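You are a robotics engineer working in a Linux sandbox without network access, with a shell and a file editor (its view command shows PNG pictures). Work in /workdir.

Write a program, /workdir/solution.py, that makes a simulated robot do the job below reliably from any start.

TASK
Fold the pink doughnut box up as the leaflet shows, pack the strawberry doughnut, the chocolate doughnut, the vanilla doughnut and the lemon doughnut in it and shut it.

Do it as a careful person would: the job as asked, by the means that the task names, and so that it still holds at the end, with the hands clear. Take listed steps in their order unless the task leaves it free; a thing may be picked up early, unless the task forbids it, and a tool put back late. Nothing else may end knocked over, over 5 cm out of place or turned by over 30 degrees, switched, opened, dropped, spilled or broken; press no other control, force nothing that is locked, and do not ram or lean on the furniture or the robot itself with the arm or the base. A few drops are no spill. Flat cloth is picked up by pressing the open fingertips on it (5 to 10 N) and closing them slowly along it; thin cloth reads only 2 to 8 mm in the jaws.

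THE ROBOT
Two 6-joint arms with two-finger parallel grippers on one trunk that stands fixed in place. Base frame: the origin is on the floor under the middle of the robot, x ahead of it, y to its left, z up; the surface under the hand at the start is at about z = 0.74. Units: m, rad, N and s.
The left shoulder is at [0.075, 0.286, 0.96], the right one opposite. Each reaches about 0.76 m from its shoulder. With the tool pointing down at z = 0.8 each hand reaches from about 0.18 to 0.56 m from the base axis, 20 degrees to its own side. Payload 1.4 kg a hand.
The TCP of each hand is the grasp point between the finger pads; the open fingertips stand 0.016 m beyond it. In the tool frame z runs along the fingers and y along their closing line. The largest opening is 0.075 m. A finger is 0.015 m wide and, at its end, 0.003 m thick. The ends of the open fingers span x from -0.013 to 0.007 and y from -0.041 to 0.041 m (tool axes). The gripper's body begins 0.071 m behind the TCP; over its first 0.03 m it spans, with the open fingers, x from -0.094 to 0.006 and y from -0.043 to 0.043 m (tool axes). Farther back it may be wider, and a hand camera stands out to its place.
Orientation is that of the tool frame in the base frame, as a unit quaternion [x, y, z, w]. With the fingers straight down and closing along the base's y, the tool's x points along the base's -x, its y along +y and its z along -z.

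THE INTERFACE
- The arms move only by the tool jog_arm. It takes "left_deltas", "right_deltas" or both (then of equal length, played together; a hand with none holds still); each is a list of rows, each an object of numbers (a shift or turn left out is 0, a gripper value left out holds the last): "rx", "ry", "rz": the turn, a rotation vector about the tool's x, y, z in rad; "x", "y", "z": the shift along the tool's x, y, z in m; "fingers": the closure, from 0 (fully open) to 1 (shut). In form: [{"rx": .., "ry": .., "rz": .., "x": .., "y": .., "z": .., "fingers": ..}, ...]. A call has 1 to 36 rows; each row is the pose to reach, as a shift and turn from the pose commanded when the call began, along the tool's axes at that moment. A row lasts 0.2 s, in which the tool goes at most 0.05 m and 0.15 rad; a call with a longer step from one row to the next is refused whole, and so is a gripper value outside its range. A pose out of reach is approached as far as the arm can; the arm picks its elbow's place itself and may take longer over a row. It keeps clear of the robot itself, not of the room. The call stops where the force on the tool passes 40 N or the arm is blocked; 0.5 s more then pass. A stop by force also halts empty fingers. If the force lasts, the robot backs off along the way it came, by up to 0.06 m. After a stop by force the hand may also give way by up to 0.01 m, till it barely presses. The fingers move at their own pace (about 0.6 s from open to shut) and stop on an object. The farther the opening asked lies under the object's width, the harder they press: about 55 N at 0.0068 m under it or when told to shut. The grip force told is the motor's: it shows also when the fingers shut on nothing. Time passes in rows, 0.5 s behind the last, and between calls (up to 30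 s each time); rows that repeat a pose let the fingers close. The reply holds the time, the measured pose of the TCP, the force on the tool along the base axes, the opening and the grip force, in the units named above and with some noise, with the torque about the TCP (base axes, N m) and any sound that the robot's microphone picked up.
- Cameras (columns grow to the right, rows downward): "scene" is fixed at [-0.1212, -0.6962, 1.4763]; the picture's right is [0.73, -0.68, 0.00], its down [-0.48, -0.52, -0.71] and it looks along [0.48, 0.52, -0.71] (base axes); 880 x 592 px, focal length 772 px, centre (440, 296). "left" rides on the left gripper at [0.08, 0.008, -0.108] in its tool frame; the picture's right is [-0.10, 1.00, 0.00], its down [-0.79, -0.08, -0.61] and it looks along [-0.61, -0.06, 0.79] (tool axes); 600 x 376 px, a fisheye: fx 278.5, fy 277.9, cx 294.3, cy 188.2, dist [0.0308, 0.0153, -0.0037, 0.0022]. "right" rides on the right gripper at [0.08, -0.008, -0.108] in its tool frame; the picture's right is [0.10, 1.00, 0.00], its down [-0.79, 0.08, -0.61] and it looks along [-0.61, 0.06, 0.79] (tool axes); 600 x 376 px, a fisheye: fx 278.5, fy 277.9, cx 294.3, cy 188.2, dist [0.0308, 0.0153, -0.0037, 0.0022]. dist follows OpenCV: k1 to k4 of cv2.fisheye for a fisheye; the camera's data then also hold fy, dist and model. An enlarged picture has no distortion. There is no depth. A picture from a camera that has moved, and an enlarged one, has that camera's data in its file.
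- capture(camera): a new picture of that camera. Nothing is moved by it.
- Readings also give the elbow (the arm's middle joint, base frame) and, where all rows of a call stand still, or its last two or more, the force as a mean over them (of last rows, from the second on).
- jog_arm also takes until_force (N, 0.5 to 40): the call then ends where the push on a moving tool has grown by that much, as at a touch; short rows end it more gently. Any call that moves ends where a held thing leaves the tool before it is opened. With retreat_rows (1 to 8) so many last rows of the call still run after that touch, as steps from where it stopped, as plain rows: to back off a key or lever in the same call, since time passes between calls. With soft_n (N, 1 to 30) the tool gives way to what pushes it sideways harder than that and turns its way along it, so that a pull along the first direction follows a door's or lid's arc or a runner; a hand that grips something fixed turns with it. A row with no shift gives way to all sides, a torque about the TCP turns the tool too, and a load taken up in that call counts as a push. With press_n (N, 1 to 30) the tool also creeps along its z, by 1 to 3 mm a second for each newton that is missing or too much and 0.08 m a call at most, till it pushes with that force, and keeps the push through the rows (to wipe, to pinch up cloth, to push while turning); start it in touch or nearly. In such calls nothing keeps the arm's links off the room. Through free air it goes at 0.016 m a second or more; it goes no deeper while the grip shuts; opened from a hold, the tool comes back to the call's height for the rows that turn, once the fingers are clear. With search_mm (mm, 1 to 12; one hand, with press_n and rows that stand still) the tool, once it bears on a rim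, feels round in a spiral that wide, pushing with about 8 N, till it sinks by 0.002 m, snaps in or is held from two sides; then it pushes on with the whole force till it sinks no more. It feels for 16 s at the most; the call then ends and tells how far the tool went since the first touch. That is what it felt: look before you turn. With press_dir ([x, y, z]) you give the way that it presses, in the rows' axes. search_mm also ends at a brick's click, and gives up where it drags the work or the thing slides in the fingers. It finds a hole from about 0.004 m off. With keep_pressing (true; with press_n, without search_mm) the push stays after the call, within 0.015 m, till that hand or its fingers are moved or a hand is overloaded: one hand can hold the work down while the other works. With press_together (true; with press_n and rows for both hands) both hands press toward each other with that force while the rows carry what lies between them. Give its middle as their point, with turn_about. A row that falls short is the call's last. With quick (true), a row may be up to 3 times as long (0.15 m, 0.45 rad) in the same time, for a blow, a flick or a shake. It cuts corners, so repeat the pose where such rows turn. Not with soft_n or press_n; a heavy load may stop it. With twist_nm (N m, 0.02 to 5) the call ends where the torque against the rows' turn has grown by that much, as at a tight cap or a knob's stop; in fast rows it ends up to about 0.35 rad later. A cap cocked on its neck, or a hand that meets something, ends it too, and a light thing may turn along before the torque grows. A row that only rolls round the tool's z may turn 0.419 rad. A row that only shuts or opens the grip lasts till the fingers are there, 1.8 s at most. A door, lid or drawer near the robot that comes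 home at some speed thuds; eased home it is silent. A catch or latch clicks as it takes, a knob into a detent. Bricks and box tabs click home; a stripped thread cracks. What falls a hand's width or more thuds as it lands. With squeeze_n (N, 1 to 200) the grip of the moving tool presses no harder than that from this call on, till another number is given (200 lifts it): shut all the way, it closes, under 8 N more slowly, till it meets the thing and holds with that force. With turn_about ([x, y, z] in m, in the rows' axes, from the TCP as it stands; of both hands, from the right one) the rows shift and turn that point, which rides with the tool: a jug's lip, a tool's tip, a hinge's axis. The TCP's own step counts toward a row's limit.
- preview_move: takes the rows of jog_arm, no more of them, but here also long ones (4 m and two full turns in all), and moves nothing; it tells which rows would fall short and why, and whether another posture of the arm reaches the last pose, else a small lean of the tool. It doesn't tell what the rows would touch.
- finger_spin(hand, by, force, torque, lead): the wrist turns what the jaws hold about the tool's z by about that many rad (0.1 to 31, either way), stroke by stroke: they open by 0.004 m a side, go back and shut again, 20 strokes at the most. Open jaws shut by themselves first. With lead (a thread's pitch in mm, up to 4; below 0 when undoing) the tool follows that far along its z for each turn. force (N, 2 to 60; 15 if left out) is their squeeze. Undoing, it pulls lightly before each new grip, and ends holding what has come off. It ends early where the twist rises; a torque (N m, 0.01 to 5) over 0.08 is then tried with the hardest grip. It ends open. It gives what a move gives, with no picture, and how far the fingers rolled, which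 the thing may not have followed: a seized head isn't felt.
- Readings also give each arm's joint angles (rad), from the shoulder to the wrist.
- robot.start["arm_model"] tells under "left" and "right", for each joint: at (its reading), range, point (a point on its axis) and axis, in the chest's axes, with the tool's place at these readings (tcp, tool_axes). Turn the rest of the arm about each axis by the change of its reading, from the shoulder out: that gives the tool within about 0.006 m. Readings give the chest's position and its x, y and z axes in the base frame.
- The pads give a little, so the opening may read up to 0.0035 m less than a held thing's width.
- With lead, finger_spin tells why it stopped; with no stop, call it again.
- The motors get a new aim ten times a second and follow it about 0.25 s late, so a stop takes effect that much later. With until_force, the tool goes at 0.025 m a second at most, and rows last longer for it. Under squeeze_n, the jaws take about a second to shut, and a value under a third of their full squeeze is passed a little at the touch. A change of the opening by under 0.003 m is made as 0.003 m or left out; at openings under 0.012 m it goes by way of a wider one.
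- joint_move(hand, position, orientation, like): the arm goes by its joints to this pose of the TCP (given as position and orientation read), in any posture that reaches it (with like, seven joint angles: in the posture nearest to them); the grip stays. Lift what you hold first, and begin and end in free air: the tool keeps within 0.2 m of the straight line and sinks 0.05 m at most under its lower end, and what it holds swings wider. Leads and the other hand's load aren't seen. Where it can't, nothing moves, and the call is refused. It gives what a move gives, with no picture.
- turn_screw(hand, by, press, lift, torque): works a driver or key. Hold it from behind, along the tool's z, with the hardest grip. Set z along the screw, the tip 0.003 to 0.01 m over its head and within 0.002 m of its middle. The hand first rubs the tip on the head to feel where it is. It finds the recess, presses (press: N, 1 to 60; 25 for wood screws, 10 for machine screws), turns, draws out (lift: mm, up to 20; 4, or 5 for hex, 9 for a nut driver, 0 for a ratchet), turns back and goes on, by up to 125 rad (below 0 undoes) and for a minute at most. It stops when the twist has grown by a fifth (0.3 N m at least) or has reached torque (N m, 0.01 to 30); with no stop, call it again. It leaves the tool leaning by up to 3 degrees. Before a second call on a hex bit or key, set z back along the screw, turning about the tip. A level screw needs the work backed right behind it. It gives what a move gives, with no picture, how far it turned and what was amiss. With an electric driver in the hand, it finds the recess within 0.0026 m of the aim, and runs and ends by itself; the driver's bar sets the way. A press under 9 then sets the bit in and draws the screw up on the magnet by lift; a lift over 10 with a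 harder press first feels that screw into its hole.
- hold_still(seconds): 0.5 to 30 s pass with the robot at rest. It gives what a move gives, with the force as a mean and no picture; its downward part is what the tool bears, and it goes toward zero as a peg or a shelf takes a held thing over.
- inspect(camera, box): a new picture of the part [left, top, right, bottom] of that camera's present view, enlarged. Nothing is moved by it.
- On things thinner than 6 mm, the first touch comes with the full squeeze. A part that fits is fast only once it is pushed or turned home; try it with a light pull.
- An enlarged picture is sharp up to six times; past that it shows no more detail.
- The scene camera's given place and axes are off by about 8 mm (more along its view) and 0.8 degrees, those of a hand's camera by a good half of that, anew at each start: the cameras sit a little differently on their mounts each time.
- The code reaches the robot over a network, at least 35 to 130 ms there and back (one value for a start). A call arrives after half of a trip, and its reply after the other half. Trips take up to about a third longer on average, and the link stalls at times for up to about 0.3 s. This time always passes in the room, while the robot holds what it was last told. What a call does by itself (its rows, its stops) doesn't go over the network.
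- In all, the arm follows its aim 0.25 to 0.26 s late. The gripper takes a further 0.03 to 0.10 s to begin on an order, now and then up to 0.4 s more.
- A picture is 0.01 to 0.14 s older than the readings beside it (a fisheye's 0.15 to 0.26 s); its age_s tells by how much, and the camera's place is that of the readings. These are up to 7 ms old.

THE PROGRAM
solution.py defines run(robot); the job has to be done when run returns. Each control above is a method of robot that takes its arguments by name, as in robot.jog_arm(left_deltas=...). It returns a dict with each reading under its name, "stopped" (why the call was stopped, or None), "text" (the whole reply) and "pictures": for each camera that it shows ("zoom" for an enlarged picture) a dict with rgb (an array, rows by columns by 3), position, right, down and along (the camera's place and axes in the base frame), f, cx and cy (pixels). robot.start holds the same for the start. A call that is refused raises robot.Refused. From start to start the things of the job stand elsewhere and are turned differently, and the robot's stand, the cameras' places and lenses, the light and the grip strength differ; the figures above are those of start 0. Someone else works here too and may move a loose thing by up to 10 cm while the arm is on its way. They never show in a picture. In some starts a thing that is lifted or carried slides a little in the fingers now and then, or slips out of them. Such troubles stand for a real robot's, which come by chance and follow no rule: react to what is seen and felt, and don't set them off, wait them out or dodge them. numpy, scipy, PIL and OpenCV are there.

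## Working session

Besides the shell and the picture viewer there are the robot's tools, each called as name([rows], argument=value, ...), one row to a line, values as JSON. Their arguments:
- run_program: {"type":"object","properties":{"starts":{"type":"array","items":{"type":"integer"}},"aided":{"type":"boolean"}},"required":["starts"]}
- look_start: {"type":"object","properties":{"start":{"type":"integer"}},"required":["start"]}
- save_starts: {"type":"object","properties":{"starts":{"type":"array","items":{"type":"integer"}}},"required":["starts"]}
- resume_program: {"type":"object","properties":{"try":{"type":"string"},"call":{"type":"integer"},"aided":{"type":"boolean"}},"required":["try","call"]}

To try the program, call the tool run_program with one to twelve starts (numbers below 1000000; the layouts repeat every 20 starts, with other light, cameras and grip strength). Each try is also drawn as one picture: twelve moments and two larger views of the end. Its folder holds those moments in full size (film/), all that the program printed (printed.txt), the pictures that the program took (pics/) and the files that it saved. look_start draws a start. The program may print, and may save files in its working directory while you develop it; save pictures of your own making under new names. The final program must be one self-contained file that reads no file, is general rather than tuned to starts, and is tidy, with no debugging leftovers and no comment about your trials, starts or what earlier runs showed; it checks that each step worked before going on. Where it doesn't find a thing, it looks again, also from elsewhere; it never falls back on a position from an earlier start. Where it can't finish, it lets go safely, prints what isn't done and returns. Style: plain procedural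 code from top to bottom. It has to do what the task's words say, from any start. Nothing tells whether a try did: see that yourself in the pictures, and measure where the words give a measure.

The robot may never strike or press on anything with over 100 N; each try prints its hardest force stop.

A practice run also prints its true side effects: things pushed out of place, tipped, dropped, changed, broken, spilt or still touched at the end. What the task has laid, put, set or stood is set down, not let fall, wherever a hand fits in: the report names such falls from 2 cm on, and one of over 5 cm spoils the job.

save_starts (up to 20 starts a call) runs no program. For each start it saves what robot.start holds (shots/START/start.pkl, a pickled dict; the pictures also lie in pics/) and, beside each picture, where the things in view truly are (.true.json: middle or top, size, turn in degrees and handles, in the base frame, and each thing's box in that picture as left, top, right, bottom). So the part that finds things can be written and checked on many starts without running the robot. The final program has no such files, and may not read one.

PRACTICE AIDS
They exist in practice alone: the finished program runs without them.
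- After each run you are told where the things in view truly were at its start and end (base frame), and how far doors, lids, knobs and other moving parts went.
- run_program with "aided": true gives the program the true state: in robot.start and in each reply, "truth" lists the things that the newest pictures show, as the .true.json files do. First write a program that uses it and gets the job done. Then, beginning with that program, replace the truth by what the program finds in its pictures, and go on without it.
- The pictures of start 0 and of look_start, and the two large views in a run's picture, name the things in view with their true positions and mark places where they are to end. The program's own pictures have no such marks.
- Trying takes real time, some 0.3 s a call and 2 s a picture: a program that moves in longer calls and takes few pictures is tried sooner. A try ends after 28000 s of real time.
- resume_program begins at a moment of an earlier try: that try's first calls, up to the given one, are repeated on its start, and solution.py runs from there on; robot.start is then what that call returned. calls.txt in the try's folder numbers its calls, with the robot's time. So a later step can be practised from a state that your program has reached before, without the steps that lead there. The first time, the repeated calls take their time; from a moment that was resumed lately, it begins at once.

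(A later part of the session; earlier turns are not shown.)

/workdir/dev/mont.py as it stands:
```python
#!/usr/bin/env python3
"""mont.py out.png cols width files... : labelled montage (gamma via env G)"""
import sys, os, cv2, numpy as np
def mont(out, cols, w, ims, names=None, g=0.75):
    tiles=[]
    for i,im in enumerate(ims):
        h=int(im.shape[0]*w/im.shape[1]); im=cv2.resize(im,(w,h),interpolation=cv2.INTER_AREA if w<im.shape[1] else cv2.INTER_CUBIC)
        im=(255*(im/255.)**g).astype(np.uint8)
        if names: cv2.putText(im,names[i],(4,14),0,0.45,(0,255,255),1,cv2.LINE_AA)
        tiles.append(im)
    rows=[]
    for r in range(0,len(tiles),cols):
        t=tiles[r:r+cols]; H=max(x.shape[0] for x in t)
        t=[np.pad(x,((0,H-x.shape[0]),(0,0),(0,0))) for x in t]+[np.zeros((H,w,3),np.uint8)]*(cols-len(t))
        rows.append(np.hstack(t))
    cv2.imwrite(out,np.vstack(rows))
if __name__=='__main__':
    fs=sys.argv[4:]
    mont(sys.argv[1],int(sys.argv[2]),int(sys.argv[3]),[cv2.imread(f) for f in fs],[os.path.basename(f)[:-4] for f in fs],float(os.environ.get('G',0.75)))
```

```bash
cd /workdir && cat src/d_see.py src/e_move.py
```

```text
# ---------------------------------------------------------------- seeing the box

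def project(picture, points):
    """Pixels of points that are given in the camera's frame."""
    x, y, z = points[..., 0], points[..., 1], points[..., 2]
    if picture.get("model") == "fisheye":
        r = np.hypot(x, y) + 1e-12
        t = np.arctan2(r, z)
        scale = t * np.polyval(np.r_[picture["dist"][::-1], 1.0], np.minimum(t, 1.5) ** 2) / r
    else:
        scale = 1 / np.maximum(z, 1e-3)
    return np.stack([picture["cx"] - 0.5 + picture["f"] * scale * x,
                     picture["cy"] - 0.5 + picture.get("fy", picture["f"]) * scale * y], axis=-1)


def sample(image, pixels):
    """The image's values at these pixels, and zero outside."""
    pixels = np.clip(pixels, -100, 3000).astype(np.float32)
    flat = pixels.reshape(len(pixels), -1, 2)
    return cv2.remap(image, flat[..., 0], flat[..., 1], cv2.INTER_LINEAR).reshape(pixels.shape[:-1])


def sides_of(outline):
    """The outward normals of a convex outline's sides, and how far out they lie."""
    edges = np.roll(outline, -1, axis=0) - outline
    normals = np.c_[edges[:, 1], -edges[:, 0]] / np.linalg.norm(edges, axis=1)[:, None]
    return normals, np.sum(outline * normals, axis=1)


def inside_outline(outline, points):
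    normals, offsets = sides_of(outline)
    return np.all(points[..., :2] @ normals.T < offsets, axis=-1)


def is_cut(point, normal):
    """Whether the blank ends at this point of a piece's outline."""
    return not any(inside_outline(outline, point + 0.0002 * normal) for _, outline in PIECES)


def make_rim():
    """Points along both borders of the card's cut edges: panel, flat place, direction."""
    rim = []
    for name, outline in PIECES + [("floor", slot[::-1]) for slot in SLOTS]:
        for a, b, normal in zip(outline, np.roll(outline, -1, axis=0), sides_of(outline)[0]):
            count = int(np.linalg.norm(b - a) / 0.004)
            for p in [a + (b - a) * (k + 0.5) / count for k in range(count)]:
                if is_cut(p, normal) or any(inside_outline(slot, p + 0.001 * normal) for slot in SLOTS):
                    rim += [np.r_[list(PANELS).index(name), p, z, unit(b - a), 0] for z in (0, CARD)]
    rim = np.array(rim)
    return rim[:, 0].astype(int), rim[:, 1:4], rim[:, 4:7]


def make_slab(outline):
    """The planes that bound a piece of card: normals, offsets, and which of them are cut edges."""
    normals, offsets = sides_of(outline)
    middles = (outline + np.roll(outline, -1, axis=0)) / 2
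    return (np.r_[np.c_[normals, 0 * offsets], [UP, -UP]], np.r_[offsets, CARD, 0],
            np.array([is_cut(p, normal) for p, normal in zip(middles, normals)] + [False] * 2))


RIM_PANEL, RIM_POINT, RIM_WAY = make_rim()
SLABS = [(name, *make_slab(outline)) for name, outline in PIECES]
CARRIES = np.eye(len(PANELS), dtype=bool)
for _child, _panel in enumerate(PANELS.values()):
    if _panel["parent"]:
        CARRIES[:, _child] |= CARRIES[:, list(PANELS).index(_panel["parent"])]


def cast_rays(frames, eye, points):
    """From the eye through the points: the share of the way to the first card met, and whether it shows pink."""
    share, pink = np.full(len(points), np.inf), np.zeros(len(points), bool)
    for name, normals, offsets, cut in SLABS:
        start, way = apply(inverse(frames[name]), eye), (points - eye) @ frames[name][:3, :3]
        slope = way @ normals.T + 1e-12
        t = (offsets - normals @ start) / slope
        enter = np.where(slope < 0, t, 0.0)
        near = enter.max(axis=1)
        meets = (near > 0) & (near < np.minimum(share, np.where(slope > 0, t, np.inf).min(axis=1)))
        shows = ~cut[enter.argmax(axis=1)]
        if name == "floor":
            for slot in SLOTS:
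                shows &= ~inside_outline(slot, start + near[:, None] * way)
        share[meets], pink[meets] = near[meets], shows[meets]
    return share, pink


def visible_rim(angles, eye):
    """The rim points at which, seen from the eye, pink ends: their indices, and the way across to the other side."""
    frames = panel_frames(angles)
    F = np.array(list(frames.values()))[RIM_PANEL]
    point = np.einsum("nij,nj->ni", F[:, :3, :3], RIM_POINT) + F[:, :3, 3]
    distance = np.linalg.norm(eye - point, axis=1)
    across = np.cross(np.einsum("nij,nj->ni", F[:, :3, :3], RIM_WAY), (eye - point) / distance[:, None])
    size = np.linalg.norm(across, axis=1)
    chosen = np.flatnonzero((cast_rays(frames, eye, point)[0] > 1 - 0.0005 / distance) & (size > 0.25))
    point, across = point[chosen], across[chosen] / size[chosen, None]
    a, b, c, d = (cast_rays(frames, eye, point + offset * across)[1] for offset in (-0.002, -0.0005, 0.0005, 0.002))
    edge = (a == b) & (b != c) & (c == d)
    return chosen[edge], (across * np.where(a, 1, -1)[:, None])[edge]


def pinkness(picture):
    """How pink each pixel is, and where the dark robot hides the view."""
    rgb = picture["rgb"].astype(np.float32)
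    pink = cv2.GaussianBlur((rgb[..., 0] + rgb[..., 2]) / 2 - rgb[..., 1], (0, 0), 0.6)
    bright = cv2.GaussianBlur(rgb.max(axis=2), (0, 0), 1.0)
    card = np.median(bright[pink >= np.percentile(pink, 97)])
    dark = cv2.morphologyEx(np.uint8(bright < 0.42 * card), cv2.MORPH_OPEN, np.ones((7, 7)))
    seen = cv2.erode(1 - dark, np.ones((9, 9)), borderValue=0)
    return pink / np.percentile(pink, 97), seen.astype(np.float32)


def camera_model(S, camera, picture):
    """A function that gives the camera's true frame for an estimate."""
    if camera == "scene":
        return lambda x: camera_frame(picture) @ twist(x[SCENE_AT:SCENE_AT + 6])
    q = S["q"][camera]
    load, lead = load_and_lead(S, camera)

    def true_frame(x):
        errors = x[ARM_AT[camera]:ARM_AT[camera] + 30]
        return forward(camera, q + joint_errors(errors, load, lead)) @ S["mount"][camera] @ twist(errors[6:12])
    return true_frame


def fit_box(S, camera, picture, reach=12):
    """Update the estimate by the card's edges in a picture; gives the share of them that was found."""
    pink, seen = pinkness(picture)
    true_frame = camera_model(S, camera, picture)
    size = len(S["x"])
    shake = np.r_[[0.0005] * 3, [0.002] * 3] * (0.1 if camera == "scene" else 1.0)
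    prior = np.linalg.inv(np.block([[S["P"], np.zeros((size, 6))], [np.zeros((6, size)), np.diag(shake ** 2)]]))
    guess = np.r_[S["x"], np.zeros(6)]
    x = guess.copy()
    own = range(SCENE_AT, SCENE_AT + 6) if camera == "scene" else range(ARM_AT[camera], ARM_AT[camera] + 30)
    placing = np.r_[own, BOX_AT:BOX_AT + 3, size:size + 6]

    def view(x):
        return inverse(true_frame(x) @ twist(x[size:])) @ on_table(*x[BOX_AT:BOX_AT + 3])

    for radius in [r for r in (40, 28, 18, 12, 8, 5, 3, 3) if r <= reach]:
        V = view(x)
        angles = dict(zip(CREASES, x[CREASE_AT:size]))
        rim, across = visible_rim(angles, inverse(V)[:3, 3])
        panel, frames = RIM_PANEL[rim], V @ np.array(list(panel_frames(angles).values()))
        R = frames[panel, :3, :3]
        points = np.einsum("nij,nj->ni", R, RIM_POINT[rim]) + frames[panel, :3, 3]
        pixels = project(picture, points)
        slope = np.stack([project(picture, points + 1e-5 * e) - pixels for e in np.eye(3)], axis=-1) / 1e-5
        along = np.einsum("nij,njk,nk->ni", slope, R, RIM_WAY[rim])
        out = np.c_[along[:, 1], -along[:, 0]] / np.linalg.norm(along, axis=1)[:, None]
        out *= np.sign(np.einsum("ni,nij,nj->n", out, slope, across @ V[:3, :3].T))[:, None]
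        steps = np.arange(-radius - 2, radius + 2.1, 0.5)
        line = pixels[:, None] + steps[None, :, None] * out[:, None]
        values, clear = sample(pink, line), sample(seen, line)
        fall = (values[:, :-4] - values[:, 4:]) * (clear[:, 2:-2] > 0.9)
        fall = (fall[:, :-2] + fall[:, 1:-1] + fall[:, 2:]) / 3
        steps = steps[3:-3]
        best = np.clip(np.argmax(fall * np.exp(-0.5 * (steps / radius) ** 2), axis=1), 1, len(steps) - 2)
        a, b, c = (fall[np.arange(len(best)), best + k] for k in (-1, 0, 1))
        miss = steps[best] + np.clip(0.25 * (a - c) / np.minimum(a - 2 * b + c, -1e-6), -0.5, 0.5)
        shown = (clear[:, clear.shape[1] // 2] > 0.9) & (np.hypot(points[:, 0], points[:, 1]) < 2.2 * points[:, 2])
        found = shown & (b > 0.2)
        pull = np.einsum("ni,nij->nj", out, slope)
        J = np.zeros((len(points), size + 6))
        shifts = np.array([untwist(view(x + 1e-6 * np.eye(size + 6)[k]) @ inverse(V)) / 1e-6 for k in placing])
        J[:, placing] = np.c_[pull, np.cross(points, pull)] @ shifts.T
        for k, name in enumerate(CREASES):
            F = frames[k + 1]
            moves = np.cross(F[:3, :3] @ PANELS[name]["axis"], points - apply(F, PANELS[name]["point"]))
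            J[:, CREASE_AT + k] = np.sum(pull * moves, axis=1) * CARRIES[k + 1, panel]
        step = np.zeros(size + 6)
        for scale in (radius, radius / 2, radius / 4, radius / 6, radius / 6):
            weight = found / (1 + ((miss - J @ step) / max(scale, 0.7)) ** 2) ** 2
            noise = max(0.7, scale) ** 2
            H = prior + J.T @ (J * weight[:, None]) / noise
            step = np.linalg.solve(H, J.T @ (weight * miss) / noise - prior @ (x - guess))
        x += step
    S["x"], S["P"] = x[:size], np.linalg.inv(H)[:size, :size]
    S["dbg"] = (pixels, weight, shown, panel)
    return np.sum(weight > 0.3) / max(np.sum(shown), 30)


def search_box(S, camera, picture, span, turns):
    """The place and turn, around the expected ones, at which the card's outline fits a picture best."""
    pink, seen = pinkness(picture)
    pink = cv2.GaussianBlur(np.clip(pink, 0, 1), (0, 0), 1.5)
    back = inverse(camera_model(S, camera, picture)(S["x"]))
    rim, across = visible_rim(crease_angles(S), inverse(back @ box_frame(S))[:3, 3])
    F = np.array(list(panel_frames(crease_angles(S)).values()))[RIM_PANEL[rim]]
    points = np.einsum("nij,nj->ni", F[:, :3, :3], RIM_POINT[rim]) + F[:, :3, 3]
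    pairs = np.array([points - 0.008 * across, points + 0.008 * across])[:, ::len(rim) // 120 + 1]
    steps = np.arange(-span, span + 0.001, 0.008)
    shifts = np.stack(np.meshgrid(steps, steps, [0.0]), axis=-1).reshape(-1, 3)
    x, y, yaw = S["x"][BOX_AT:BOX_AT + 3]
    best = (-np.inf,)
    for angle in yaw + np.arange(-turns, turns + 0.01, 0.05):
        pixels = project(picture, apply(back, apply(on_table(x, y, angle), pairs) + shifts[:, None, None]))
        values, clear = sample(pink, pixels), sample(seen, pixels).min(axis=1)
        scores = np.sum(clear * (values[:, 0] - values[:, 1] - 0.25), axis=1)
        best = max(best, (scores.max(), *(shifts[scores.argmax(), :2] + (x, y)), angle))
    return best[1:]


def take(S, camera):
    return S["robot"].capture(camera=camera)["pictures"][camera]


def look(S, camera, span=0.12, turns=0.5, picture=None):
    """Update the estimate by a picture, searching for the box if it isn't where expected; tells if it was seen."""
    picture = picture or take(S, camera)
    x, P = S["x"].copy(), S["P"].copy()
    for attempt in ("near", "wide", "search"):
        if attempt == "wide":
            box_may_have_moved(S, 0.008)
        if attempt == "search":
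            for k, (value, doubt) in enumerate(zip(search_box(S, camera, picture, span, turns), (0.01, 0.01, 0.05))):
                expect(S, BOX_AT + k, value, doubt)
        share = fit_box(S, camera, picture, 12 if attempt == "near" else 28)
        S["share"] = '%s %.2f' % (attempt, share)  #dev
        if share > 0.55:
            return True
        S["x"], S["P"] = x.copy(), P.copy()
    return False


def fit_fingertips(S, hand):
    """Update the camera's mount by where the open or shut fingertips show."""
    picture = S["robot"].inspect(camera=hand, box=[200, 90, 400, 230])["pictures"]["zoom"]
    bright = picture["rgb"].max(axis=2)
    dark = cv2.morphologyEx(np.uint8(bright < 0.55 * np.median(bright[:280])), cv2.MORPH_OPEN, np.ones((5, 5)))
    labels = cv2.connectedComponents(dark)[1]
    half = S["width"][hand] / 2 + 0.002
    at = ARM_AT[hand] + 6
    for y in ((-half, half) if half > 0.005 else (0.0,)):
        def pixel(mount):
            return project(picture, apply(inverse(S["mount"][hand] @ twist(mount)), (0.005, y, TIP)))
        mount = S["x"][at:at + 6]
        guess = pixel(mount)
        rows, columns = np.nonzero(np.isin(labels, np.setdiff1d(labels[-1], [0])))
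        near = (np.abs(columns - guess[0]) < 60) & (np.abs(rows - guess[1]) < 70)
        if near.sum() < 200:
            return False
        top = rows[near].min()
        miss = np.array([columns[near & (rows < top + 6)].mean(), top]) - guess
        J = np.zeros((2, len(S["x"])))
        J[:, at:at + 6] = np.column_stack([(pixel(mount + 1e-6 * e) - guess) / 1e-6 for e in np.eye(6)])
        spread = J @ S["P"] @ J.T + 1.5 ** 2 * np.eye(2)
        if miss @ np.linalg.solve(spread, miss) > 25:
            return False
        gain = S["P"] @ J.T @ np.linalg.inv(spread)
        S["x"], S["P"] = S["x"] + gain @ miss, S["P"] - gain @ spread @ gain.T
    return True


# ---------------------------------------------------------------- moving

OPEN, PINCH = 0.075, 0.001


def tool_pose(point, fingers, front, spot=(0.0, 0.0, TIP)):
    """The tool frame with this spot of it at the point, its z along `fingers` and its x toward `front`."""
    z = unit(fingers)
    y = unit(np.cross(z, front))
    R = np.column_stack([np.cross(y, z), y, z])
    return frame(R, np.asarray(point) - R @ spot)


def friction(load):
    """How far the aim has to lead each joint to move it."""
    return np.array([4, 5, 5, 12, 13, 10]) / 1000 + np.array([0, 1.8, 2.6, 2, 0, 0]) * np.abs(load) / 1000


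def aims_for(S, hand, poses, pushes=None):
    """The joint aims that lead the soft arm along these true frames, with these pushes."""
    bias, scale = S["drag"][hand]
    way, before, aims = S["way"][hand], true_joints(S, hand), []
    for k, T in enumerate(poses):
        q = joints_for(hand, T)
        way = np.clip(way + (q - before) / 0.003, -1, 1)
        before = q
        S["push"][hand] = np.zeros(3) if pushes is None else pushes[k]
        torques = push_torques(hand, q, S["push"][hand])
        load = weight_torques(hand, q) - torques
        aims.append(q - joint_errors(arm_errors(S, hand), load, 0.01 * way) + bias
                    + 0.9 * way * scale * friction(load) + torques / STIFFNESS)
    S["way"][hand] = way
    return aims


def play(S, aims, widths=None, **options):
    """Send joint aims and openings, row by row, with more rows where a step is too long."""
    widths = widths or {}
    count = max(len(rows) for rows in aims.values())
    steps, last = [], {hand: S["aim"][hand] for hand in aims}
    for k in range(count):
        goal = {hand: np.clip(rows[min(k, len(rows) - 1)], JOINT_LOW, JOINT_HIGH) for hand, rows in aims.items()}
        moves = [untwist(inverse(forward(hand, last[hand])) @ forward(hand, goal[hand])) for hand in aims]
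        parts = int(max(max(np.linalg.norm(v[:3]) / 0.042, np.linalg.norm(v[3:]) / 0.135) for v in moves)) + 1
        steps += [(k, {hand: last[hand] + (goal[hand] - last[hand]) * (i + 1) / parts for hand in aims})
                  for i in range(parts)]
        last = goal
    for first in range(0, len(steps), 36):
        chunk, deltas = steps[first:first + 36], {}
        for hand in aims:
            back = inverse(forward(hand, S["aim"][hand]))
            rows = deltas[hand + "_deltas"] = []
            for k, goal in chunk:
                rows.append(dict(zip(("x", "y", "z", "rx", "ry", "rz"),
                                     untwist(back @ forward(hand, goal[hand])).tolist())))
                if hand in widths:
                    width = np.ravel(widths[hand])
                    S["aimed width"][hand] = width[min(k, len(width) - 1)]
                    rows[-1]["fingers"] = float(np.clip(1 - S["aimed width"][hand] / OPEN, 0, 1))
            S["aim"][hand] = chunk[-1][1][hand]
        reply = S["robot"].jog_arm(**deltas, **options)
        note_readings(S, reply)
        if reply["stopped"]:
            print("stopped:", reply["stopped"])  #dev
            for hand in HANDS:
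                S["aim"][hand], S["way"][hand], S["push"][hand] = S["q"][hand].copy(), np.zeros(6), np.zeros(3)
                S["astray"].add(hand)
            return False
    return True


def wait(S, seconds):
    note_readings(S, S["robot"].hold_still(seconds=seconds))


def between(A, B, count):
    """Frames from A, left out, to B; the fingertip goes straight."""
    spin = untwist(inverse(A) @ B)[3:]
    a, b = tip_of(A), tip_of(B)
    poses = []
    for share in np.arange(1, count + 1) / count:
        R = A[:3, :3] @ cv2.Rodrigues(spin * share)[0]
        poses.append(frame(R, a + share * (b - a) - TIP * R[:, 2]))
    return poses


def follow(S, hand, poses, width=None, pushes=None, rest=1, **options):
    aims = aims_for(S, hand, poses, pushes)
    return play(S, {hand: aims + aims[-1:] * rest}, None if width is None else {hand: width}, **options)


def lead(S, hand, poses, widths, most=16):
    """Go from frame to frame against unknown forces: after each, the push grows by what the soft arm gave way."""
    push = S["push"][hand][:3]
    for T, width in zip(poses, np.broadcast_to(widths, len(poses))):
        if not follow(S, hand, [T], width, [push], rest=0):
            return False
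        J = np.array([push_torques(hand, S["q"][hand], e) for e in np.eye(3)])
        give = J / STIFFNESS @ J.T + 0.0007 * np.eye(3)
        push = push + 0.6 * np.linalg.solve(give, tip_of(T) - tip_of(true_tool(S, hand)))
        push = push * min(1.0, most / np.linalg.norm(push))
    return True


def glide(S, hand, T, width=None, speed=0.08, rest=2):
    """Go straight to a true frame."""
    now = true_tool(S, hand)
    v = untwist(inverse(now) @ T)
    count = int(max(np.linalg.norm(v[:3]) / (0.2 * speed), np.linalg.norm(v[3:]) / 0.1)) + 1
    return follow(S, hand, between(now, T, count), width, rest=rest)


def arc(hand, A, B):
    """Frames from A, left out, to B, on the way that the joints take evenly."""
    a, b = joints_for(hand, A), joints_for(hand, B)
    v = untwist(inverse(A) @ B)
    count = int(max(np.linalg.norm(v[:3]) / 0.035, np.linalg.norm(v[3:]) / 0.12, np.abs(b - a).max() / 0.12)) + 1
    return [forward(hand, a + (b - a) * (k + 1) / count) for k in range(count)]


def raised(T, height):
    """The frame lifted till its fingertips are this high over the table."""
    return shifted(T, max(0.0, TABLE + height - tip_of(T)[2]) * UP)


def travel(S, hand, T, width=None, height=0.09):
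    """Go up to this height, across, and down to a true frame; tells whether the hand got there."""
    for _ in range(2):
        if hand in S["astray"]:
            withdraw(S, hand)
        now = true_tool(S, hand)
        up, over = raised(now, height), raised(T, height)
        rise, fall = (int(np.linalg.norm(B[:3, 3] - A[:3, 3]) / 0.025 + 0.9) for A, B in ((now, up), (over, T)))
        across = [raised(F, height) for F in arc(hand, up, over)]
        poses = between(now, up, rise) + across + between(over, T, fall + 1)
        widths = width if width is None or not rise else [S["aimed width"][hand]] * rise + [width]
        if follow(S, hand, poses, widths, rest=2) and np.linalg.norm(tip_of(true_tool(S, hand)) - tip_of(T)) < 0.012:
            learn_friction(S, hand)
            return True
        print('travel missed by', 1000 * (tip_of(true_tool(S, hand)) - tip_of(T)), S['reply']['text'][:200])  #dev
        S["astray"].add(hand)
    return False


def learn_friction(S, hand):
    """Fit the friction to how far the joints lag behind their aims after a free move."""
    q, way = S["q"][hand], S["way"][hand]
    bias, scale = S["drag"][hand]
    size = friction(weight_torques(hand, q))
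    miss = (S["aim"][hand] - q - bias - way * scale * size) * (np.abs(way) > 0.99)
    S["drag"][hand] = np.array([bias + 0.15 * miss, np.clip(scale + 0.15 * miss * way / size, 0.4, 2.0)])


def settle(S, hand, T, within=0.0012, tries=3):
    """Correct the aim, in free air, till the fingertip is where this frame has it."""
    for _ in range(tries):
        if np.linalg.norm(tip_of(true_tool(S, hand)) - tip_of(T)) < within:
            return True
        q, lead = S["q"][hand], S["aim"][hand] - S["q"][hand]
        miss = joints_for(hand, T) - true_joints(S, hand)
        bias, scale = S["drag"][hand]
        way = np.sign(miss)
        needed = bias + 0.9 * way * scale * friction(weight_torques(hand, q))
        aim = q + miss + way * np.maximum(way * lead, way * needed)
        moves = np.abs(miss) > 0.0015
        S["way"][hand] = np.where(moves, way, S["way"][hand])
        play(S, {hand: [np.where(moves, aim, S["aim"][hand])] * 2})
    return False


def find_aim(S, hand):
    """After a stop, in free air: make the arm's aim a known one again."""
    reply = S["reply"]
    try:
        note_readings(S, S["robot"].joint_move(hand=hand, position=list(reply[hand + "_position"]),
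                                               orientation=list(reply[hand + "_orientation"]),
                                               like=list(reply[hand + "_joint angles"])))
        S["aim"][hand] = backward(hand, tool_read(reply, hand))[0]
    except S["robot"].Refused:
        step = np.array([0.02, -0.06, -0.05, 0.04, 0.04, 0.04])
        for _ in range(2):
            home, lags = S["aim"][hand].copy(), []
            for aim in (home + step, home):
                play(S, {hand: [aim] * 3})
                lags.append(S["q"][hand] - aim)
            S["aim"][hand] = home + np.mean(lags, axis=0) + S["drag"][hand][0]
    S["way"][hand] = np.zeros(6)
    S["astray"].discard(hand)


def withdraw(S, hand, width=None, distance=0.06):
    """Ease off, draw the fingers back along themselves, and find the aim again if a stop lost it."""
    T = true_tool(S, hand)
    back = unit(UP - T[:3, 2])
    poses = [T] + [shifted(T, share * distance * back) for share in (0.05, 0.2, 0.5, 1.0)]
    follow(S, hand, poses, width, pushes=[0.4 * S["push"][hand]] + [np.zeros(3)] * 4)
    if hand in S["astray"]:
        find_aim(S, hand)
```

```bash
cd /workdir && cat src/f_fold.py src/g_ears.py src/h_front.py dev/exp20.py dev/dbg.py mk.sh
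```

```text
# ---------------------------------------------------------------- folding a panel that lies on the table
# A crease keeps only a part of the angle at which it is held for some seconds, so each fold goes well past its mark.

CREASE_TIME, CREASE_TORQUE = 5.0, 0.22


def kept(degrees):
    """The angle to which a crease springs back from this one."""
    return max(0.0, 0.68 * (degrees - 17))


def panel_length(name):
    """How far the middle of a panel's free edge lies from its crease."""
    return {"side": 0.0474, "inner": 0.0449, "flap": 0.0392}[name.split()[-1]]


def straddle_pose(H, side, inner, width, tilt, height=CARD / 2):
    """Jaws across the crease of frame H, the inner pad's tip so far out from it, the hand's top tilted inward."""
    R = folded(tilt)[:3, :3]
    return H @ tool_pose((inner, 0, height) + R[:, 0] * width / 2, -R[:, 2], (0, side, 0))


def straddle_push(H, down, inward, arm=0.0, lift=0.0):
    """A push down at `arm` inward of the fingertips' middle, one inward, and a torque that folds."""
    return np.r_[-down * UP - inward * H[:3, 0], -(arm * down + lift) * H[:3, 1]]


def about_crease(H, T, degrees):
    return H @ folded(degrees) @ inverse(H) @ T


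def best_side(H):
    """Which way along the crease the hand's camera has to stand for the arm to be most at ease."""
    return max((1, -1), key=lambda side: min(backward("right", straddle_pose(H, side, 0, 0.05, tilt))[1]
                                             for tilt in (0, 20, 35)))


def widest_turn(H, T, most, push):
    """How far, up to `most`, the right hand can turn about the crease while it pushes."""
    for degrees in np.arange(most, 20, -2):
        q, room = backward("right", about_crease(H, T, degrees))
        if room > 0.05 and room_at(q + push_torques("right", q, push) / STIFFNESS) > 0.04:
            return degrees
    return 20.0


def hover_at(S, name):
    """Bring the right hand over a crease and look at it from there."""
    for _ in range(3):
        H = crease_frame(S, name)
        travel(S, "right", straddle_pose(H, best_side(H), -0.02, 0.07, 0, 0.065), 0.07, height=0.065)
        box_may_have_moved(S, 0.003)
        seen = look(S, "right")
        compare(S, 'hover')  #dev
        if not seen:
            look(S, "scene")
        elif np.linalg.norm(crease_frame(S, name)[:3, 3] - H[:3, 3]) < 0.015:
            return True
    return False


def land(S, T, width):
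    """Set the right hand's fingertips down lightly."""
    return (glide(S, "right", shifted(T, 0.012 * UP), width)
            and follow(S, "right", between(true_tool(S, "right"), T, 2) + [T], pushes=[0 * UP, 0 * UP, -5 * UP]))


def bite(S, name, most):
    """Press one fingertip into the crease, close the other on the panel's edge, and turn both about the crease."""
    H, angle = crease_frame(S, name), degrees_of(S, name)
    side, flat = best_side(H), angle < 6
    edge = apply(folded(angle), (panel_length(name), 0, -CARD / 2))[0]
    inner, tilt, share = (0.001, -3.6, 0.7) if flat else (-0.001, -2.0, 1.0)
    width = edge - inner
    if not (land(S, straddle_pose(H, side, inner - 0.008, width + 0.012, 0.85 * tilt), width + 0.012)
            and follow(S, "right", [straddle_pose(H, side, inner - 0.002, width, tilt)] * 3,
                       (width + 0.006, width), pushes=[-5 * UP] * 3, rest=0)):
        return withdraw(S, "right")
    middle = tip_of(inverse(H) @ true_tool(S, "right"))[0]
    H = H @ frame(p=(middle + S["width"]["right"] / 2 - edge - 0.001, 0, 0))
    T = straddle_pose(H, side, inner, width, tilt)
    pressing = [straddle_push(H, down, inward, share * width / 2) for down, inward in ((12, 0), (28, 0), (28, 6))]
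    if follow(S, "right", [T] * 6, [width] * 4 + [width - 0.004], pushes=pressing + pressing[-1:] * 3, rest=0):
        trace(S, 'shut', name)  #dev
        turns = np.linspace(0, widest_turn(H, T, most, -20 * UP), 7)[1:]
        pushes = [straddle_push(H, 28 - d / 5, 6 - d / 8, width / 2 * np.cos(np.radians(d)), CREASE_TORQUE) for d in turns]
        if follow(S, "right", [about_crease(H, T, d) for d in turns], pushes=pushes, rest=0):
            trace(S, 'turned %.0f' % turns[-1], name)  #dev
            wait(S, CREASE_TIME - 1)
            trace(S, 'held', name)  #dev
        expect_crease(S, name, kept(angle + turns[-1]), 10)
    withdraw(S, "right", width + np.array([-0.004, -0.004, 0.003, 0.009, 0.015]))


def raise_edge(S, name, degrees, most=44):
    """Bite till the panel stays at least so far up."""
    for _ in range(7):
        if not hover_at(S, name):
            return False
        if degrees_of(S, name) >= degrees:
            return True
        bite(S, name, most)
    return False


def clamp(S, name, depth=0.012):
    """Close the jaws on the faces of a panel that stands part way up, which brings it upright."""
    H, angle = crease_frame(S, name), degrees_of(S, name)
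    side, tilt = best_side(H), -np.clip(50 - angle, 3, 18)
    edge = apply(folded(angle), (panel_length(name), 0, -CARD / 2))
    rise = max(0.0, edge[0] * np.sin(np.radians(-tilt)) - 0.001)
    inner = rise / np.tan(np.radians(angle)) - 0.002
    gap = edge[0] - inner + 0.014
    if not land(S, straddle_pose(H, side, inner - 0.006, gap, -3, CARD / 2 + 0.5 * rise), gap):
        return False
    widths = np.r_[gap - 0.008, np.linspace(gap - 0.014, PINCH, 7)]
    shares = np.minimum(widths / 0.025, 1)
    poses = [straddle_pose(H, side, share * (inner + CARD / 2) - CARD / 2, max(width, CARD), share * tilt,
                           share * (rise + CARD / 2) + (1 - share) * depth) for width, share in zip(widths, shares)]
    done = follow(S, "right", poses, widths, pushes=[-9 * share * UP for share in shares], rest=2)
    trace(S, 'clamped', name)  #dev
    return done and 0.0012 < S["width"]["right"] < 0.005


def note_held_box(S, name):
    """The upright panel lies between the jaws: move the estimate of the box there."""
    H = crease_frame(S, name)
    T = inverse(H) @ true_tool(S, "right")
    tip = tip_of(T)
    S["x"][BOX_AT:BOX_AT + 2] += (tip[0] - tip[2] * T[0, 2] / T[2, 2]) * H[:2, 0]
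    box_may_have_moved(S, 0.003)


def drag_box(S, goal):
    """Slide the box, held by a side, to this place and turn."""
    T = true_tool(S, "right")
    end = on_table(*goal) @ inverse(box_frame(S)) @ T
    count = int(max(np.linalg.norm(end[:3, 3] - T[:3, 3]) / 0.012, abs(goal[2] - S["x"][BOX_AT + 2]) / 0.04)) + 2
    follow(S, "right", between(T, end, count), pushes=[-2 * UP] * count, rest=2)
    B = true_tool(S, "right") @ inverse(T) @ box_frame(S)
    S["x"][BOX_AT:BOX_AT + 3] = B[0, 3], B[1, 3], np.arctan2(B[1, 0], B[0, 0])
    box_may_have_moved(S, 0.004)


def overfold_side(S, name):
    """Turn the held side far inward, let its crease set, and let go of it upright."""
    H = crease_frame(S, name)
    side = np.sign(true_tool(S, "right")[:3, 0] @ H[:3, 1])
    T = straddle_pose(H, side, -CARD / 2, CARD, 0, 0.013)
    push = straddle_push(H, 3, 0, lift=CREASE_TORQUE)
    turns = np.linspace(0, widest_turn(H, T, 54, push), 9)
    if follow(S, "right", [about_crease(H, T, d) for d in turns], pushes=[push] * 9):
        trace(S, 'over %.0f' % turns[-1], name)  #dev
        wait(S, CREASE_TIME + 2)
        follow(S, "right", [about_crease(H, T, d) for d in np.r_[turns[-2::-1], -4]])
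    expect_crease(S, name, kept(90 + turns[-1]), 6)
    follow(S, "right", [true_tool(S, "right")] * 2, (0.01, 0.02), rest=0)
    withdraw(S, "right")


def fold_side(S, name, goal=None):
    """Fold a side up; with a goal, use it as the handle by which the box is brought there."""
    for _ in range(4):
        if not raise_edge(S, name, 33):
            return False
        if degrees_of(S, name) > 76:
            return True
        if clamp(S, name):
            note_held_box(S, name)
            if goal is not None:
                drag_box(S, goal)
            overfold_side(S, name)
        else:
            expect_crease(S, name, degrees_of(S, name) + 5, 10)
            withdraw(S, "right", 0.05)
    return False


# ---------------------------------------------------------------- holding the box down, and folding the ears

def leaning(degrees, toward):
    """The fingers' direction when the hand's top leans so far toward this level direction."""
    return -np.cos(np.radians(degrees)) * UP - np.sin(np.radians(degrees)) * unit(np.r_[toward[:2], 0.0])


def hold_down(S, hand, T, width, force):
    """Press the fingertips on the card, and leave them so."""
    return (travel(S, hand, shifted(T, 0.02 * UP), width)
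            and follow(S, hand, between(true_tool(S, hand), T, 3) + [T] * 2,
                       pushes=[-share * force * UP for share in (0, 0, 0.3, 0.7, 1)]))


def end_grip(S, name, side, degrees):
    """Jaws on an ear's faces from above; the hand's camera stands beyond its end (side 1) or its crease (-1)."""
    F = crease_frame(S, name, degrees)
    down = -np.sign(F[2, 1])
    return F @ tool_pose((0.037 + 0.01 * side, -0.003 * down, 0), (0, down, 0), (side, 0, 0))


def roll_ear(S, name):
    """Take an ear from above, turn it far inward, let its crease set, and let go of it square to its side."""
    turns = np.linspace(degrees_of(S, name), 154, 21)
    side = max((1, -1), key=lambda side: min(backward("right", end_grip(S, name, side, d))[1] for d in turns))
    travel(S, "right", shifted(end_grip(S, name, side, turns[0]), 0.04 * UP), 0.024, height=0.075)
    if not look(S, "right"):
        return False
    compare(S, name)  #dev
    T = end_grip(S, name, side, degrees_of(S, name))
    if (glide(S, "right", T @ frame(p=(0, 0, -0.025)), rest=0) and glide(S, "right", T, rest=1)
            and follow(S, "right", [T] * 2, PINCH) and S["width"]["right"] > 0.0012):
        trace(S, 'gripped', name)  #dev
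        if follow(S, "right", [end_grip(S, name, side, d) for d in turns]):
            trace(S, 'rolled', name)  #dev
            wait(S, CREASE_TIME)
            follow(S, "right", [end_grip(S, name, side, d) for d in np.linspace(turns[-1], 90, 9)], rest=0)
        expect_crease(S, name, 88, 8)
    follow(S, "right", [true_tool(S, "right")] * 2, 0.016, rest=0)
    withdraw(S, "right", distance=0.045)
    return True


def fold_ears(S):
    """Fold the four ears in, while the left hand holds the blank by its front end."""
    for side, x in (("far", -0.07), ("near", 0.04)):
        T = box_frame(S) @ tool_pose((x, 0.178, CARD), leaning(42, (0, 1)), (-1, 0, 0))
        hold_down(S, "left", T, 0.0, 12)
        for name in (side + " back ear", side + " front ear"):
            roll_ear(S, name)
        if side == "far":
            travel(S, "right", shifted(end_grip(S, "near back ear", -1, 0), 0.04 * UP), 0.024, height=0.075)
        withdraw(S, "left")


# ---------------------------------------------------------------- the front wall

# The left hand's way over the front wall: its inner fingertip's y and z and its opening in mm, and its lean in degrees.
SWEEP = np.array([(206, 4, 0, 40), (186, 4, 0, 40), (184, 17, 0, 40), (179, 35, 0, 40), (168, 52, 0, 40),
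                  (153, 65, 0, 40), (137, 74, 10, 40), (120, 80, 22, 40), (101, 84, 35, 40), (84, 83, 47, 40),
                  (73, 76, 55, 40), (66, 66, 56, 40), (62, 55, 53, 32), (63, 43, 46, 22), (67, 31, 37, 12),
                  (75, 21, 27, 4), (81, 13, 19, 0)], float)


def front_pose(S, y, z, width, lean, aside):
    """The left hand across the front wall: it leans outward and, to spare its reach, toward the near side."""
    T = tool_pose((0, y, z), leaning(lean, (0, 1)), (-1, 0, 0), (0, 0, 0))
    corner = np.array([0.005, -np.sign(T[1, 1]) * width / 2, TIP])
    return box_frame(S) @ T @ frame(turn((0, -1, 0), np.radians(aside))) @ frame(p=-corner)


def lead_front(S, way, aside):
    """Lead the left hand along these stations, with a halt between each two."""
    rows = np.column_stack([np.interp(np.arange(0.5, len(way) - 0.9, 0.5), range(len(way)), v) for v in way.T])
    poses = [front_pose(S, y / 1000, z / 1000, width / 1000, lean, aside * (1 - lean / 40)) for y, z, width, lean in rows]
    return lead(S, "left", poses, rows[:, 2] / 1000)


def hold_floor(S):
    return hold_down(S, "right", box_frame(S) @ tool_pose((0, -0.05, CARD), leaning(25, (0, -1)), (0, -1, 0)), 0.07, 22)
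def run(robot):
    S = load(robot, '030_start2/S.pkl')
    glide(S, 'left', front_pose(S, 0.206, 0.005, 0, 40, 0)); ftrace(S, 'down')
    way = SWEEP
    for a, b in ((0, 5), (5, 7), (7, 9), (9, 10), (10, 11), (11, 12), (12, 13), (13, 14), (14, 15), (15, 16)):
        lead_front(S, way[a:b + 1], 35); ftrace(S, way[b][:2])
    look(S, 'left')
    follow(S, 'left', [front_pose(S, 0.0883, 0.011, 0.0097, 0, 35)] * 3, 0.002); ftrace(S, 'squeezed'); print([l for l in S['reply']['text'].split('\n') if not l.startswith(('left', 'right', 'chest'))])
    follow(S, 'left', [front_pose(S, 0.0883, 0.011, 0.0097, 0, 35)] * 3, 0.025); ftrace(S, 'open')
    withdraw(S, 'left'); ftrace(S, 'away')
    for n in ('front', 'top', 'inner', 'near side', 'far side'): expect_crease(S, n, 88, 3)
    look(S, 'left'); compare(S)
    keep(S)


# ---- dev helpers
import pickle
np.set_printoptions(precision=1, suppress=True, linewidth=200)
def keep(S, name='S'):
    pickle.dump({k: v for k, v in S.items() if k not in ('robot', 'reply', 'dbg')}, open(name + '.pkl', 'wb'))
def truth(S, r=None):
    r = r or S['robot'].capture(camera='scene')
    d = {}
    for t in r.get('truth', []):
        n = t['name'].replace('pink doughnut box', '').strip() or 'box'
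        n = n.replace('right', 'near').replace('left', 'far').replace(' wall', '').replace('wall ', '').replace('lid ', '')
        d[n] = t
    return d
def tell(S, label='', r=None):
    d = truth(S, r)
    b = d.get('box')
    print('%.0f' % S['reply']['time'], label, {k: v['now'] for k, v in d.items() if abs(v.get('now', 0)) > 0.5},
          (b['centre'], round((b['yaw'] + 360) % 360 - 180, 1), b['tilt']) if b else '')
    return d
def snap(S, point=(0, 0, 0.03), half=0.13):
    c = S.setdefault('scene0', {k: v for k, v in S['robot'].start['pictures']['scene'].items() if k != 'rgb'}) if 'scene0' not in S else S['scene0']
    P = apply(inverse(camera_frame(c)), apply(box_frame(S), point)); u, v = project(c, P); h = c['f'] * half / P[2]
    return S['robot'].inspect(camera='scene', box=[int(max(0, u - 1.486 * h)), int(max(0, v - h)), int(min(880, u + 1.486 * h)), int(min(592, v + h))])
def tip(S, hand, spot=(0, 0, TIP)):
    return 1000 * apply(inverse(box_frame(S)) @ true_tool(S, hand), spot)
def BP(S, point, fingers, front, spot=(0.0, 0.0, TIP)):
    return box_frame(S) @ tool_pose(np.array(point) / 1000, fingers, front, spot)
def lean(degrees, toward):
    """finger direction when the hand's top leans toward this horizontal direction"""
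    a = np.radians(degrees)
    return -np.cos(a) * UP - np.sin(a) * unit(np.r_[toward, 0.0])
def init_truth(S):
    t = truth(S, S['robot'].start)['box']
    for k, (v, s) in enumerate(zip((*t['centre'][:2], np.radians((t['yaw'] + 360) % 360 - 180)), (0.01, 0.01, 0.03))):
        expect(S, BOX_AT + k, v, s)
PARK = {'left': np.array([-0.3, 0.1, 1.5, 1.4, 0, 0]), 'right': np.array([-0.3, 0.1, 1.5, 1.4, 0, 0])}
def calibrate(S):
    for h in HANDS:
        print(h, fit_box(S, h, S['robot'].start['pictures'][h], 40))
    print('scene', fit_box(S, 'scene', S['robot'].start['pictures']['scene'], 28))
    for h, s in (('left', 1), ('right', -1)):
        o = 'left' if h == 'right' else 'right'
        swing_arms(S, {o: PARK[o]})
        for k, (p, f, x) in enumerate((((0, 60 * s, 130), lean(20, (0, s)), (-1, 0, 0)), ((-30, 60 * s, 90), lean(30, (-1, s)), (0, s, 0)), ((20, 40 * s, 80), lean(30, (.3, s)), (.7, s, 0)), ((-60, 40 * s, 70), lean(25, (-1, s * .5)), (-1, -.2 * s, 0)))):
            q, room = backward(h, BP(S, p, f, x))
            if room < 0.05:
                print('no reach', h, k); continue
            swing_arms(S, {h: q}, {h: 0.075 if k < 3 else 0.0}); learn_friction(S, h)
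            before = tip(S, h)
            print(h, k, 'miss', before - p, '%.2f' % fit_box(S, h, take(S, h), 28), tip(S, h) - before, fit_fingertips(S, h) if k in (1, 3) else '')
        print(arm_errors(S, h)[:12] * 1000, S['drag'][h] * [[1000], [1]])
    print(S['x'][BOX_AT:BOX_AT + 3] * 1000)
def load(robot, path):
    S = pickle.load(open('/workdir/runs/' + path, 'rb')); S['robot'] = robot; S['reply'] = robot.start
    S.setdefault('push', {h: np.zeros(3) for h in HANDS}); S.setdefault('astray', set()); S.setdefault('aimed width', dict(S['width']))
    return S
def cal2(S):
    S['scene0'] = {k: v for k, v in S['robot'].start['pictures']['scene'].items() if k != 'rgb'}
    calibrate(S)
LOG = []
_note = note_readings
def note_readings(S, reply):
    _note(S, reply)
    if 'short' in reply.get('text', ''): print('TEXT', [l[:300] for l in reply['text'].split('\n') if 'short' in l])
    if len(S['aim']) == 2:
        LOG.append({'reply': {k: v for k, v in reply.items() if k not in ('pictures', 'text')}, **{k: {h: np.copy(S[k][h]) for h in HANDS} for k in ('aim', 'q', 'way', 'push')}, 'x': S['x'].copy()})
        pickle.dump(LOG, open('log.pkl', 'wb'))
def wrench(S, h):
    q = S['q'][h]; T, points, axes = arm_chain(h, q)
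    J = np.c_[np.cross(axes, apply(T, (0, 0, TIP)) - points), axes]
    return np.linalg.solve(J, STIFFNESS * (S['aim'][h] - q))
def swing_arms(S, goals, widths=None):
    for h, q in goals.items(): travel(S, h, forward(h, q), widths and widths[h])
def trace(S, label, name=None, hand='right'):
    d = truth(S, S['reply']); b = d.get('box'); out = ['%.0f' % S['reply']['time'], label]
    if name:
        w = S['width'][hand]; T = inverse(crease_frame(S, name)) @ true_tool(S, hand)
        out += ['w %.1f' % (w * 1000), S['reply'][hand + '_gripper_force'], 1000 * apply(T, (0, 0, TIP)), S['reply'][hand + '_wrist_force'], d[name]['now'] if name in d else '?']
    if b: out += [1000 * (np.array(b['centre'][:2]) - S['x'][BOX_AT:BOX_AT + 2]), '%.0f' % ((b['yaw'] + 360) % 360 - 180 - np.degrees(S['x'][BOX_AT + 2]))]
    print(*out)
def compare(S, label=''):
    d = truth(S, S['reply']); b = d.get('box')
    print('%.0f' % S['reply']['time'], label, S.get('share'), {k: '%.0f/%.0f' % (degrees_of(S, k), v['now']) for k, v in d.items() if k in CREASES and max(abs(v['now']), abs(degrees_of(S, k))) > 1.5},
          S['x'][BOX_AT:BOX_AT + 2] * 1000, '%.1f' % np.degrees(S['x'][BOX_AT + 2]), (b['centre'][:2], (b['yaw'] + 360) % 360 - 180) if b else '')
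def _blob():
    B = [(0.082, 0, -0.113, 0.026), (0.05, 0, -0.12, 0.014), (0.02, 0, -0.12, 0.014)]
    B += [(x, y, -0.09, 0.02) for x in (-0.075, -0.044, -0.013) for y in (-0.04, -0.013, 0.013, 0.04)]
    B += [(-0.044, 0, z, 0.036) for z in (-0.12, -0.145, -0.17, -0.195)]
    return np.array(B)
BLOB = _blob()
def spheres(hand, q, w):
    T, points, axes = arm_chain(hand, q)
    F = [(x, s * (w / 2 + r), z, r) for s in (1, -1) for z, r, xs in ((0.013, 0.002, (0.003, -0.011)), (0.0, 0.003, (0.002, -0.012, -0.024)), (-0.015, 0.005, (0, -0.018, -0.036)), (-0.035, 0.008, (-0.003, -0.027, -0.052)), (-0.055, 0.012, (-0.007, -0.037, -0.067))) for x in xs]
    B = np.r_[BLOB, F]
    arm = [np.r_[a + t * (b - a), 0.038] for a, b in zip(points[1:4], points[2:5]) for t in np.linspace(0, 1, 8)]
    return np.r_[np.c_[apply(T, B[:, :3]), B[:, 3]], arm]
def clearance(qs, ws):
    A, B = (spheres(h, qs[h], ws[h]) for h in HANDS)
    D = np.linalg.norm(A[:, None, :3] - B[None, :, :3], axis=2) - A[:, None, 3] - B[None, :, 3]
    return D.min(), np.unravel_index(D.argmin(), D.shape)
_play = play
def play(S, aims, widths=None, **options):
    n = max(len(r) for r in aims.values())
    c = min(clearance({h: (aims[h][min(k, len(aims[h]) - 1)] if h in aims else S['q'][h]) + arm_errors(S, h)[:6] for h in HANDS}, S['width']) for k in range(n))
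    if c[0] < 0.02: print('CLEARANCE %.0f' % (1000 * c[0]), [int(i) for i in c[1]])
    return _play(S, aims, widths, **options)
def ftrace(S, label):
    d = truth(S); b = d.get('box'); T = inverse(box_frame(S)) @ true_tool(S, 'left'); w = S['width']['left']
    tips = sorted([1000 * apply(T, (0.005, k * w / 2, TIP))[1:] for k in (1, -1)], key=lambda p: p[0])
    print(label, *tips, S['reply']['left_gripper_force'], S['push']['left'][:3], [d[k]['now'] if k in d else '?' for k in ('front', 'top', 'inner', 'near side', 'far side', 'near front ear', 'far front ear')], 1000 * (np.array(b['centre'][:2]) - S['x'][BOX_AT:BOX_AT + 2]), S['reply'].get('sound', ''))
#!/bin/sh
cd /workdir; cat src/[a-y]_*.py dev/dbg.py "$@" > solution.py; python3 -c "import solution"
```

```bash
cd /workdir && ls runs/034_start2 runs/034_start2/film runs/034_start2/pics | head -60; cat runs/034_start2/printed.txt; ls dev; ls pics | head -50
```

```text
runs/034_start2:
S.pkl
calls.txt
film
film.png
log.pkl
pics
printed.txt
solution.py

runs/034_start2/film:
00_372s.png
01_374s.png
02_387s.png
03_392s.png
04_394s.png
05_398s.png
06_400s.png
07_406s.png
08_409s.png
09_412s.png
10_417s.png
11_417s.png

runs/034_start2/pics:
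213_left.json
213_left.png
215_scene.json
215_scene.png
226_scene.json
226_scene.png
231_scene.json
231_scene.png
236_scene.json
236_scene.png
239_scene.json
239_scene.png
242_scene.json
242_scene.png
245_scene.json
245_scene.png
248_scene.json
248_scene.png
251_scene.json
251_scene.png
254_scene.json
254_scene.png
257_scene.json
257_scene.png
258_left.json
258_left.png
260_scene.json
260_scene.png
262_scene.json
262_scene.png
264_scene.json
264_scene.png
265_left.json
265_left.png
down [205.1   7.9] [205.1   7.9] 39.6 [0. 0. 0.] [0.2, -0.6, 18.8, 79.3, 80.7, 89.8, 89.5] [-3.1  0.6] 
[153.  65.] [156.2  64.3] [156.2  64.3] 40.1 [ 0.5 -2.8  1.1] [31.6, 8.3, 31.6, 79.3, 80.7, 89.8, 89.5] [-3.1  0.6] 
[120.  80.] [119.4  85.6] [136.4  71.3] 0.0 [ 1.2 -4.5 -1.2] [58.4, 8.2, 31.6, 79.3, 80.7, 89.8, 89.5] [-2.1  0.6] 
[84. 83.] [79.7 90. ] [115.3  59.2] 0.0 [ 0.9 -5.2 -3.2] [82.6, 8.0, 31.3, 79.3, 80.7, 89.8, 89.5] [-2.1  0.6] 
[73. 76.] [65.7 85.2] [107.   48.6] 0.8 [ 0.8 -4.4 -3.7] [90.7, 8.7, 33.1, 79.3, 80.7, 91.4, 91.2] [-2.1  0.6] 
[66. 66.] [59.4 77.3] [100.8  40.6] 0.3 [ 0.5 -3.  -4. ] [90.9, 12.9, 42.0, 79.3, 80.6, 92.5, 93.0] [-2.1  0.6] 
[62. 55.] [54.1 61.8] [97.4 32. ] 1.3 [ 0.  -1.6 -4. ] [91.7, 14.6, 65.5, 79.2, 80.5, 97.3, 98.6] [-2.1  0.6] 
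[63. 43.] [53.9 53.9] [95.2 34.1] 0.5 [-0.7  0.2 -3.6] [91.7, 12.4, 82.0, 79.4, 80.4, 97.4, 98.8] [-2.1  0.6] 
[67. 31.] [55.6 50.9] [92.2 40.9] 5.6 [-1.   1.  -4.6] [91.2, 7.3, 94.4, 80.8, 80.9, 95.2, 95.6] [-2.1  0.6] 
[75. 21.] [64.7 40.6] [92.4 37.3] 9.6 [-1.1  1.5 -6. ] [90.3, 14.1, 112.9, 83.2, 83.2, 90.4, 90.4] [-2.1  0.6] 
[81. 13.] [71.7 38.1] [92.7 37.3] 14.4 [-0.7  1.5 -8.5] [90.1, 21.2, 119.8, 85.1, 85.1, 90.0, 90.0] [-2.1  0.6] 
squeezed [81.8 32.8] [93.9 32.7] 35.7 [0. 0. 0.] [90.5, 40.4, 124.8, 86.9, 86.9, 89.9, 89.9] [-2.1  0.6] 
['time: 411.9']
open [71.8 28.1] [95.1 27.1] 1.0 [0. 0. 0.] [89.6, 28.4, 119.7, 86.2, 86.3, 89.6, 89.6] [-2.1  0.6] 
away [70.  92.3] [96.  90.8] 0.0 [0. 0. 0.] [52.2, 17.3, 71.8, 81.2, 80.7, 88.9, 88.4] [-2.1  0.6] 
417  near 0.79 {'inner': '88/72', 'near back ear': '88/90', 'top': '88/17', 'far back ear': '90/90', 'near front ear': '92/89', 'front': '88/52', 'near side': '83/81', 'far side': '85/81', 'far front ear': '90/88'} [ 343.1 -246.6] -0.3 ([0.341, -0.246], 0.0)
cal1.py
cal2.pkl
cal2.py
cal3.py
cal4.py
cal5.py
cal6.py
dbg.py
exp1.py
exp10.py
exp11.py
exp12.py
exp13.py
exp14.py
exp15.py
exp16.py
exp17.py
exp18.py
exp19.py
exp2.py
exp20.py
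exp3.py
exp4.py
exp5.py
exp6.py
exp7.py
exp8.py
exp9.py
exp_cal.py
fit0.py
geom0.py
kin0.py
mont.py
off.py
pinch.py
plate.py
rect.py
showlog.py
stiff.py
t3.py
t_fit.py
t_kin.py
tips.py
a.png
all.png
b.png
c.png
rect_a.png
rect_b.png
```

View /workdir/start0/pics/000_scene.png

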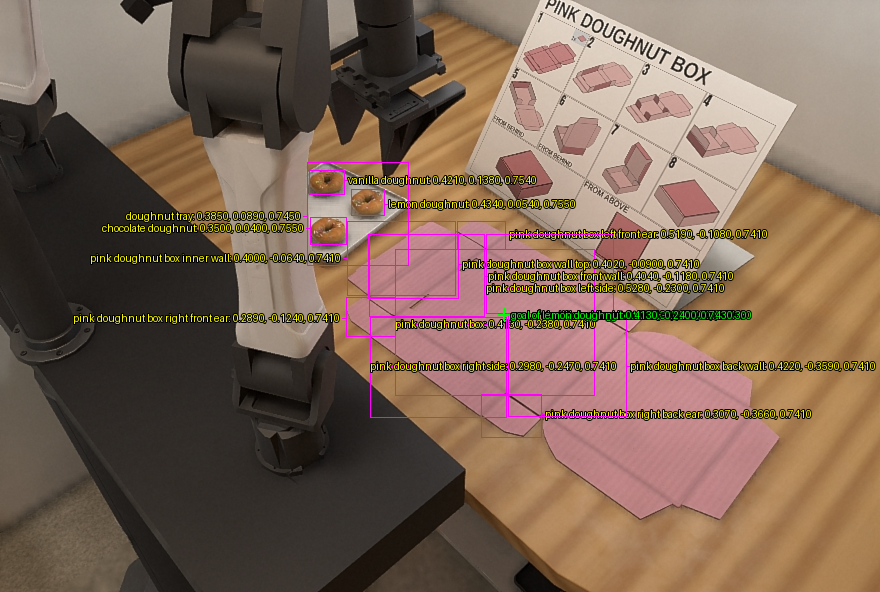

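```bash
cd /workdir && python3 dev/mont.py pics/a.png 2 600 runs/034_start2/pics/258_left.png runs/034_start2/pics/265_left.png runs/034_start2/pics/260_scene.png runs/034_start2/pics/264_scene.png; tail -30 runs/034_start2/calls.txt
```

```text
193 391.7 s capture
194 393.0 s jog_arm
195 393.9 s jog_arm
196 394.1 s capture
197 394.9 s jog_arm
198 395.8 s jog_arm
199 395.9 s capture
200 396.8 s jog_arm
201 398.1 s jog_arm
202 398.2 s capture
203 399.1 s jog_arm
204 400.3 s jog_arm
205 400.4 s capture
206 401.8 s jog_arm
207 403.1 s jog_arm
208 403.3 s capture
209 404.7 s jog_arm
210 406.0 s jog_arm
211 406.1 s capture
212 407.5 s jog_arm
213 409.0 s jog_arm
214 409.1 s capture
215 409.3 s capture
216 411.9 s jog_arm
217 412.2 s capture
218 414.2 s jog_arm
219 414.3 s capture
220 416.7 s jog_arm
221 416.8 s capture
222 417.0 s capture
```

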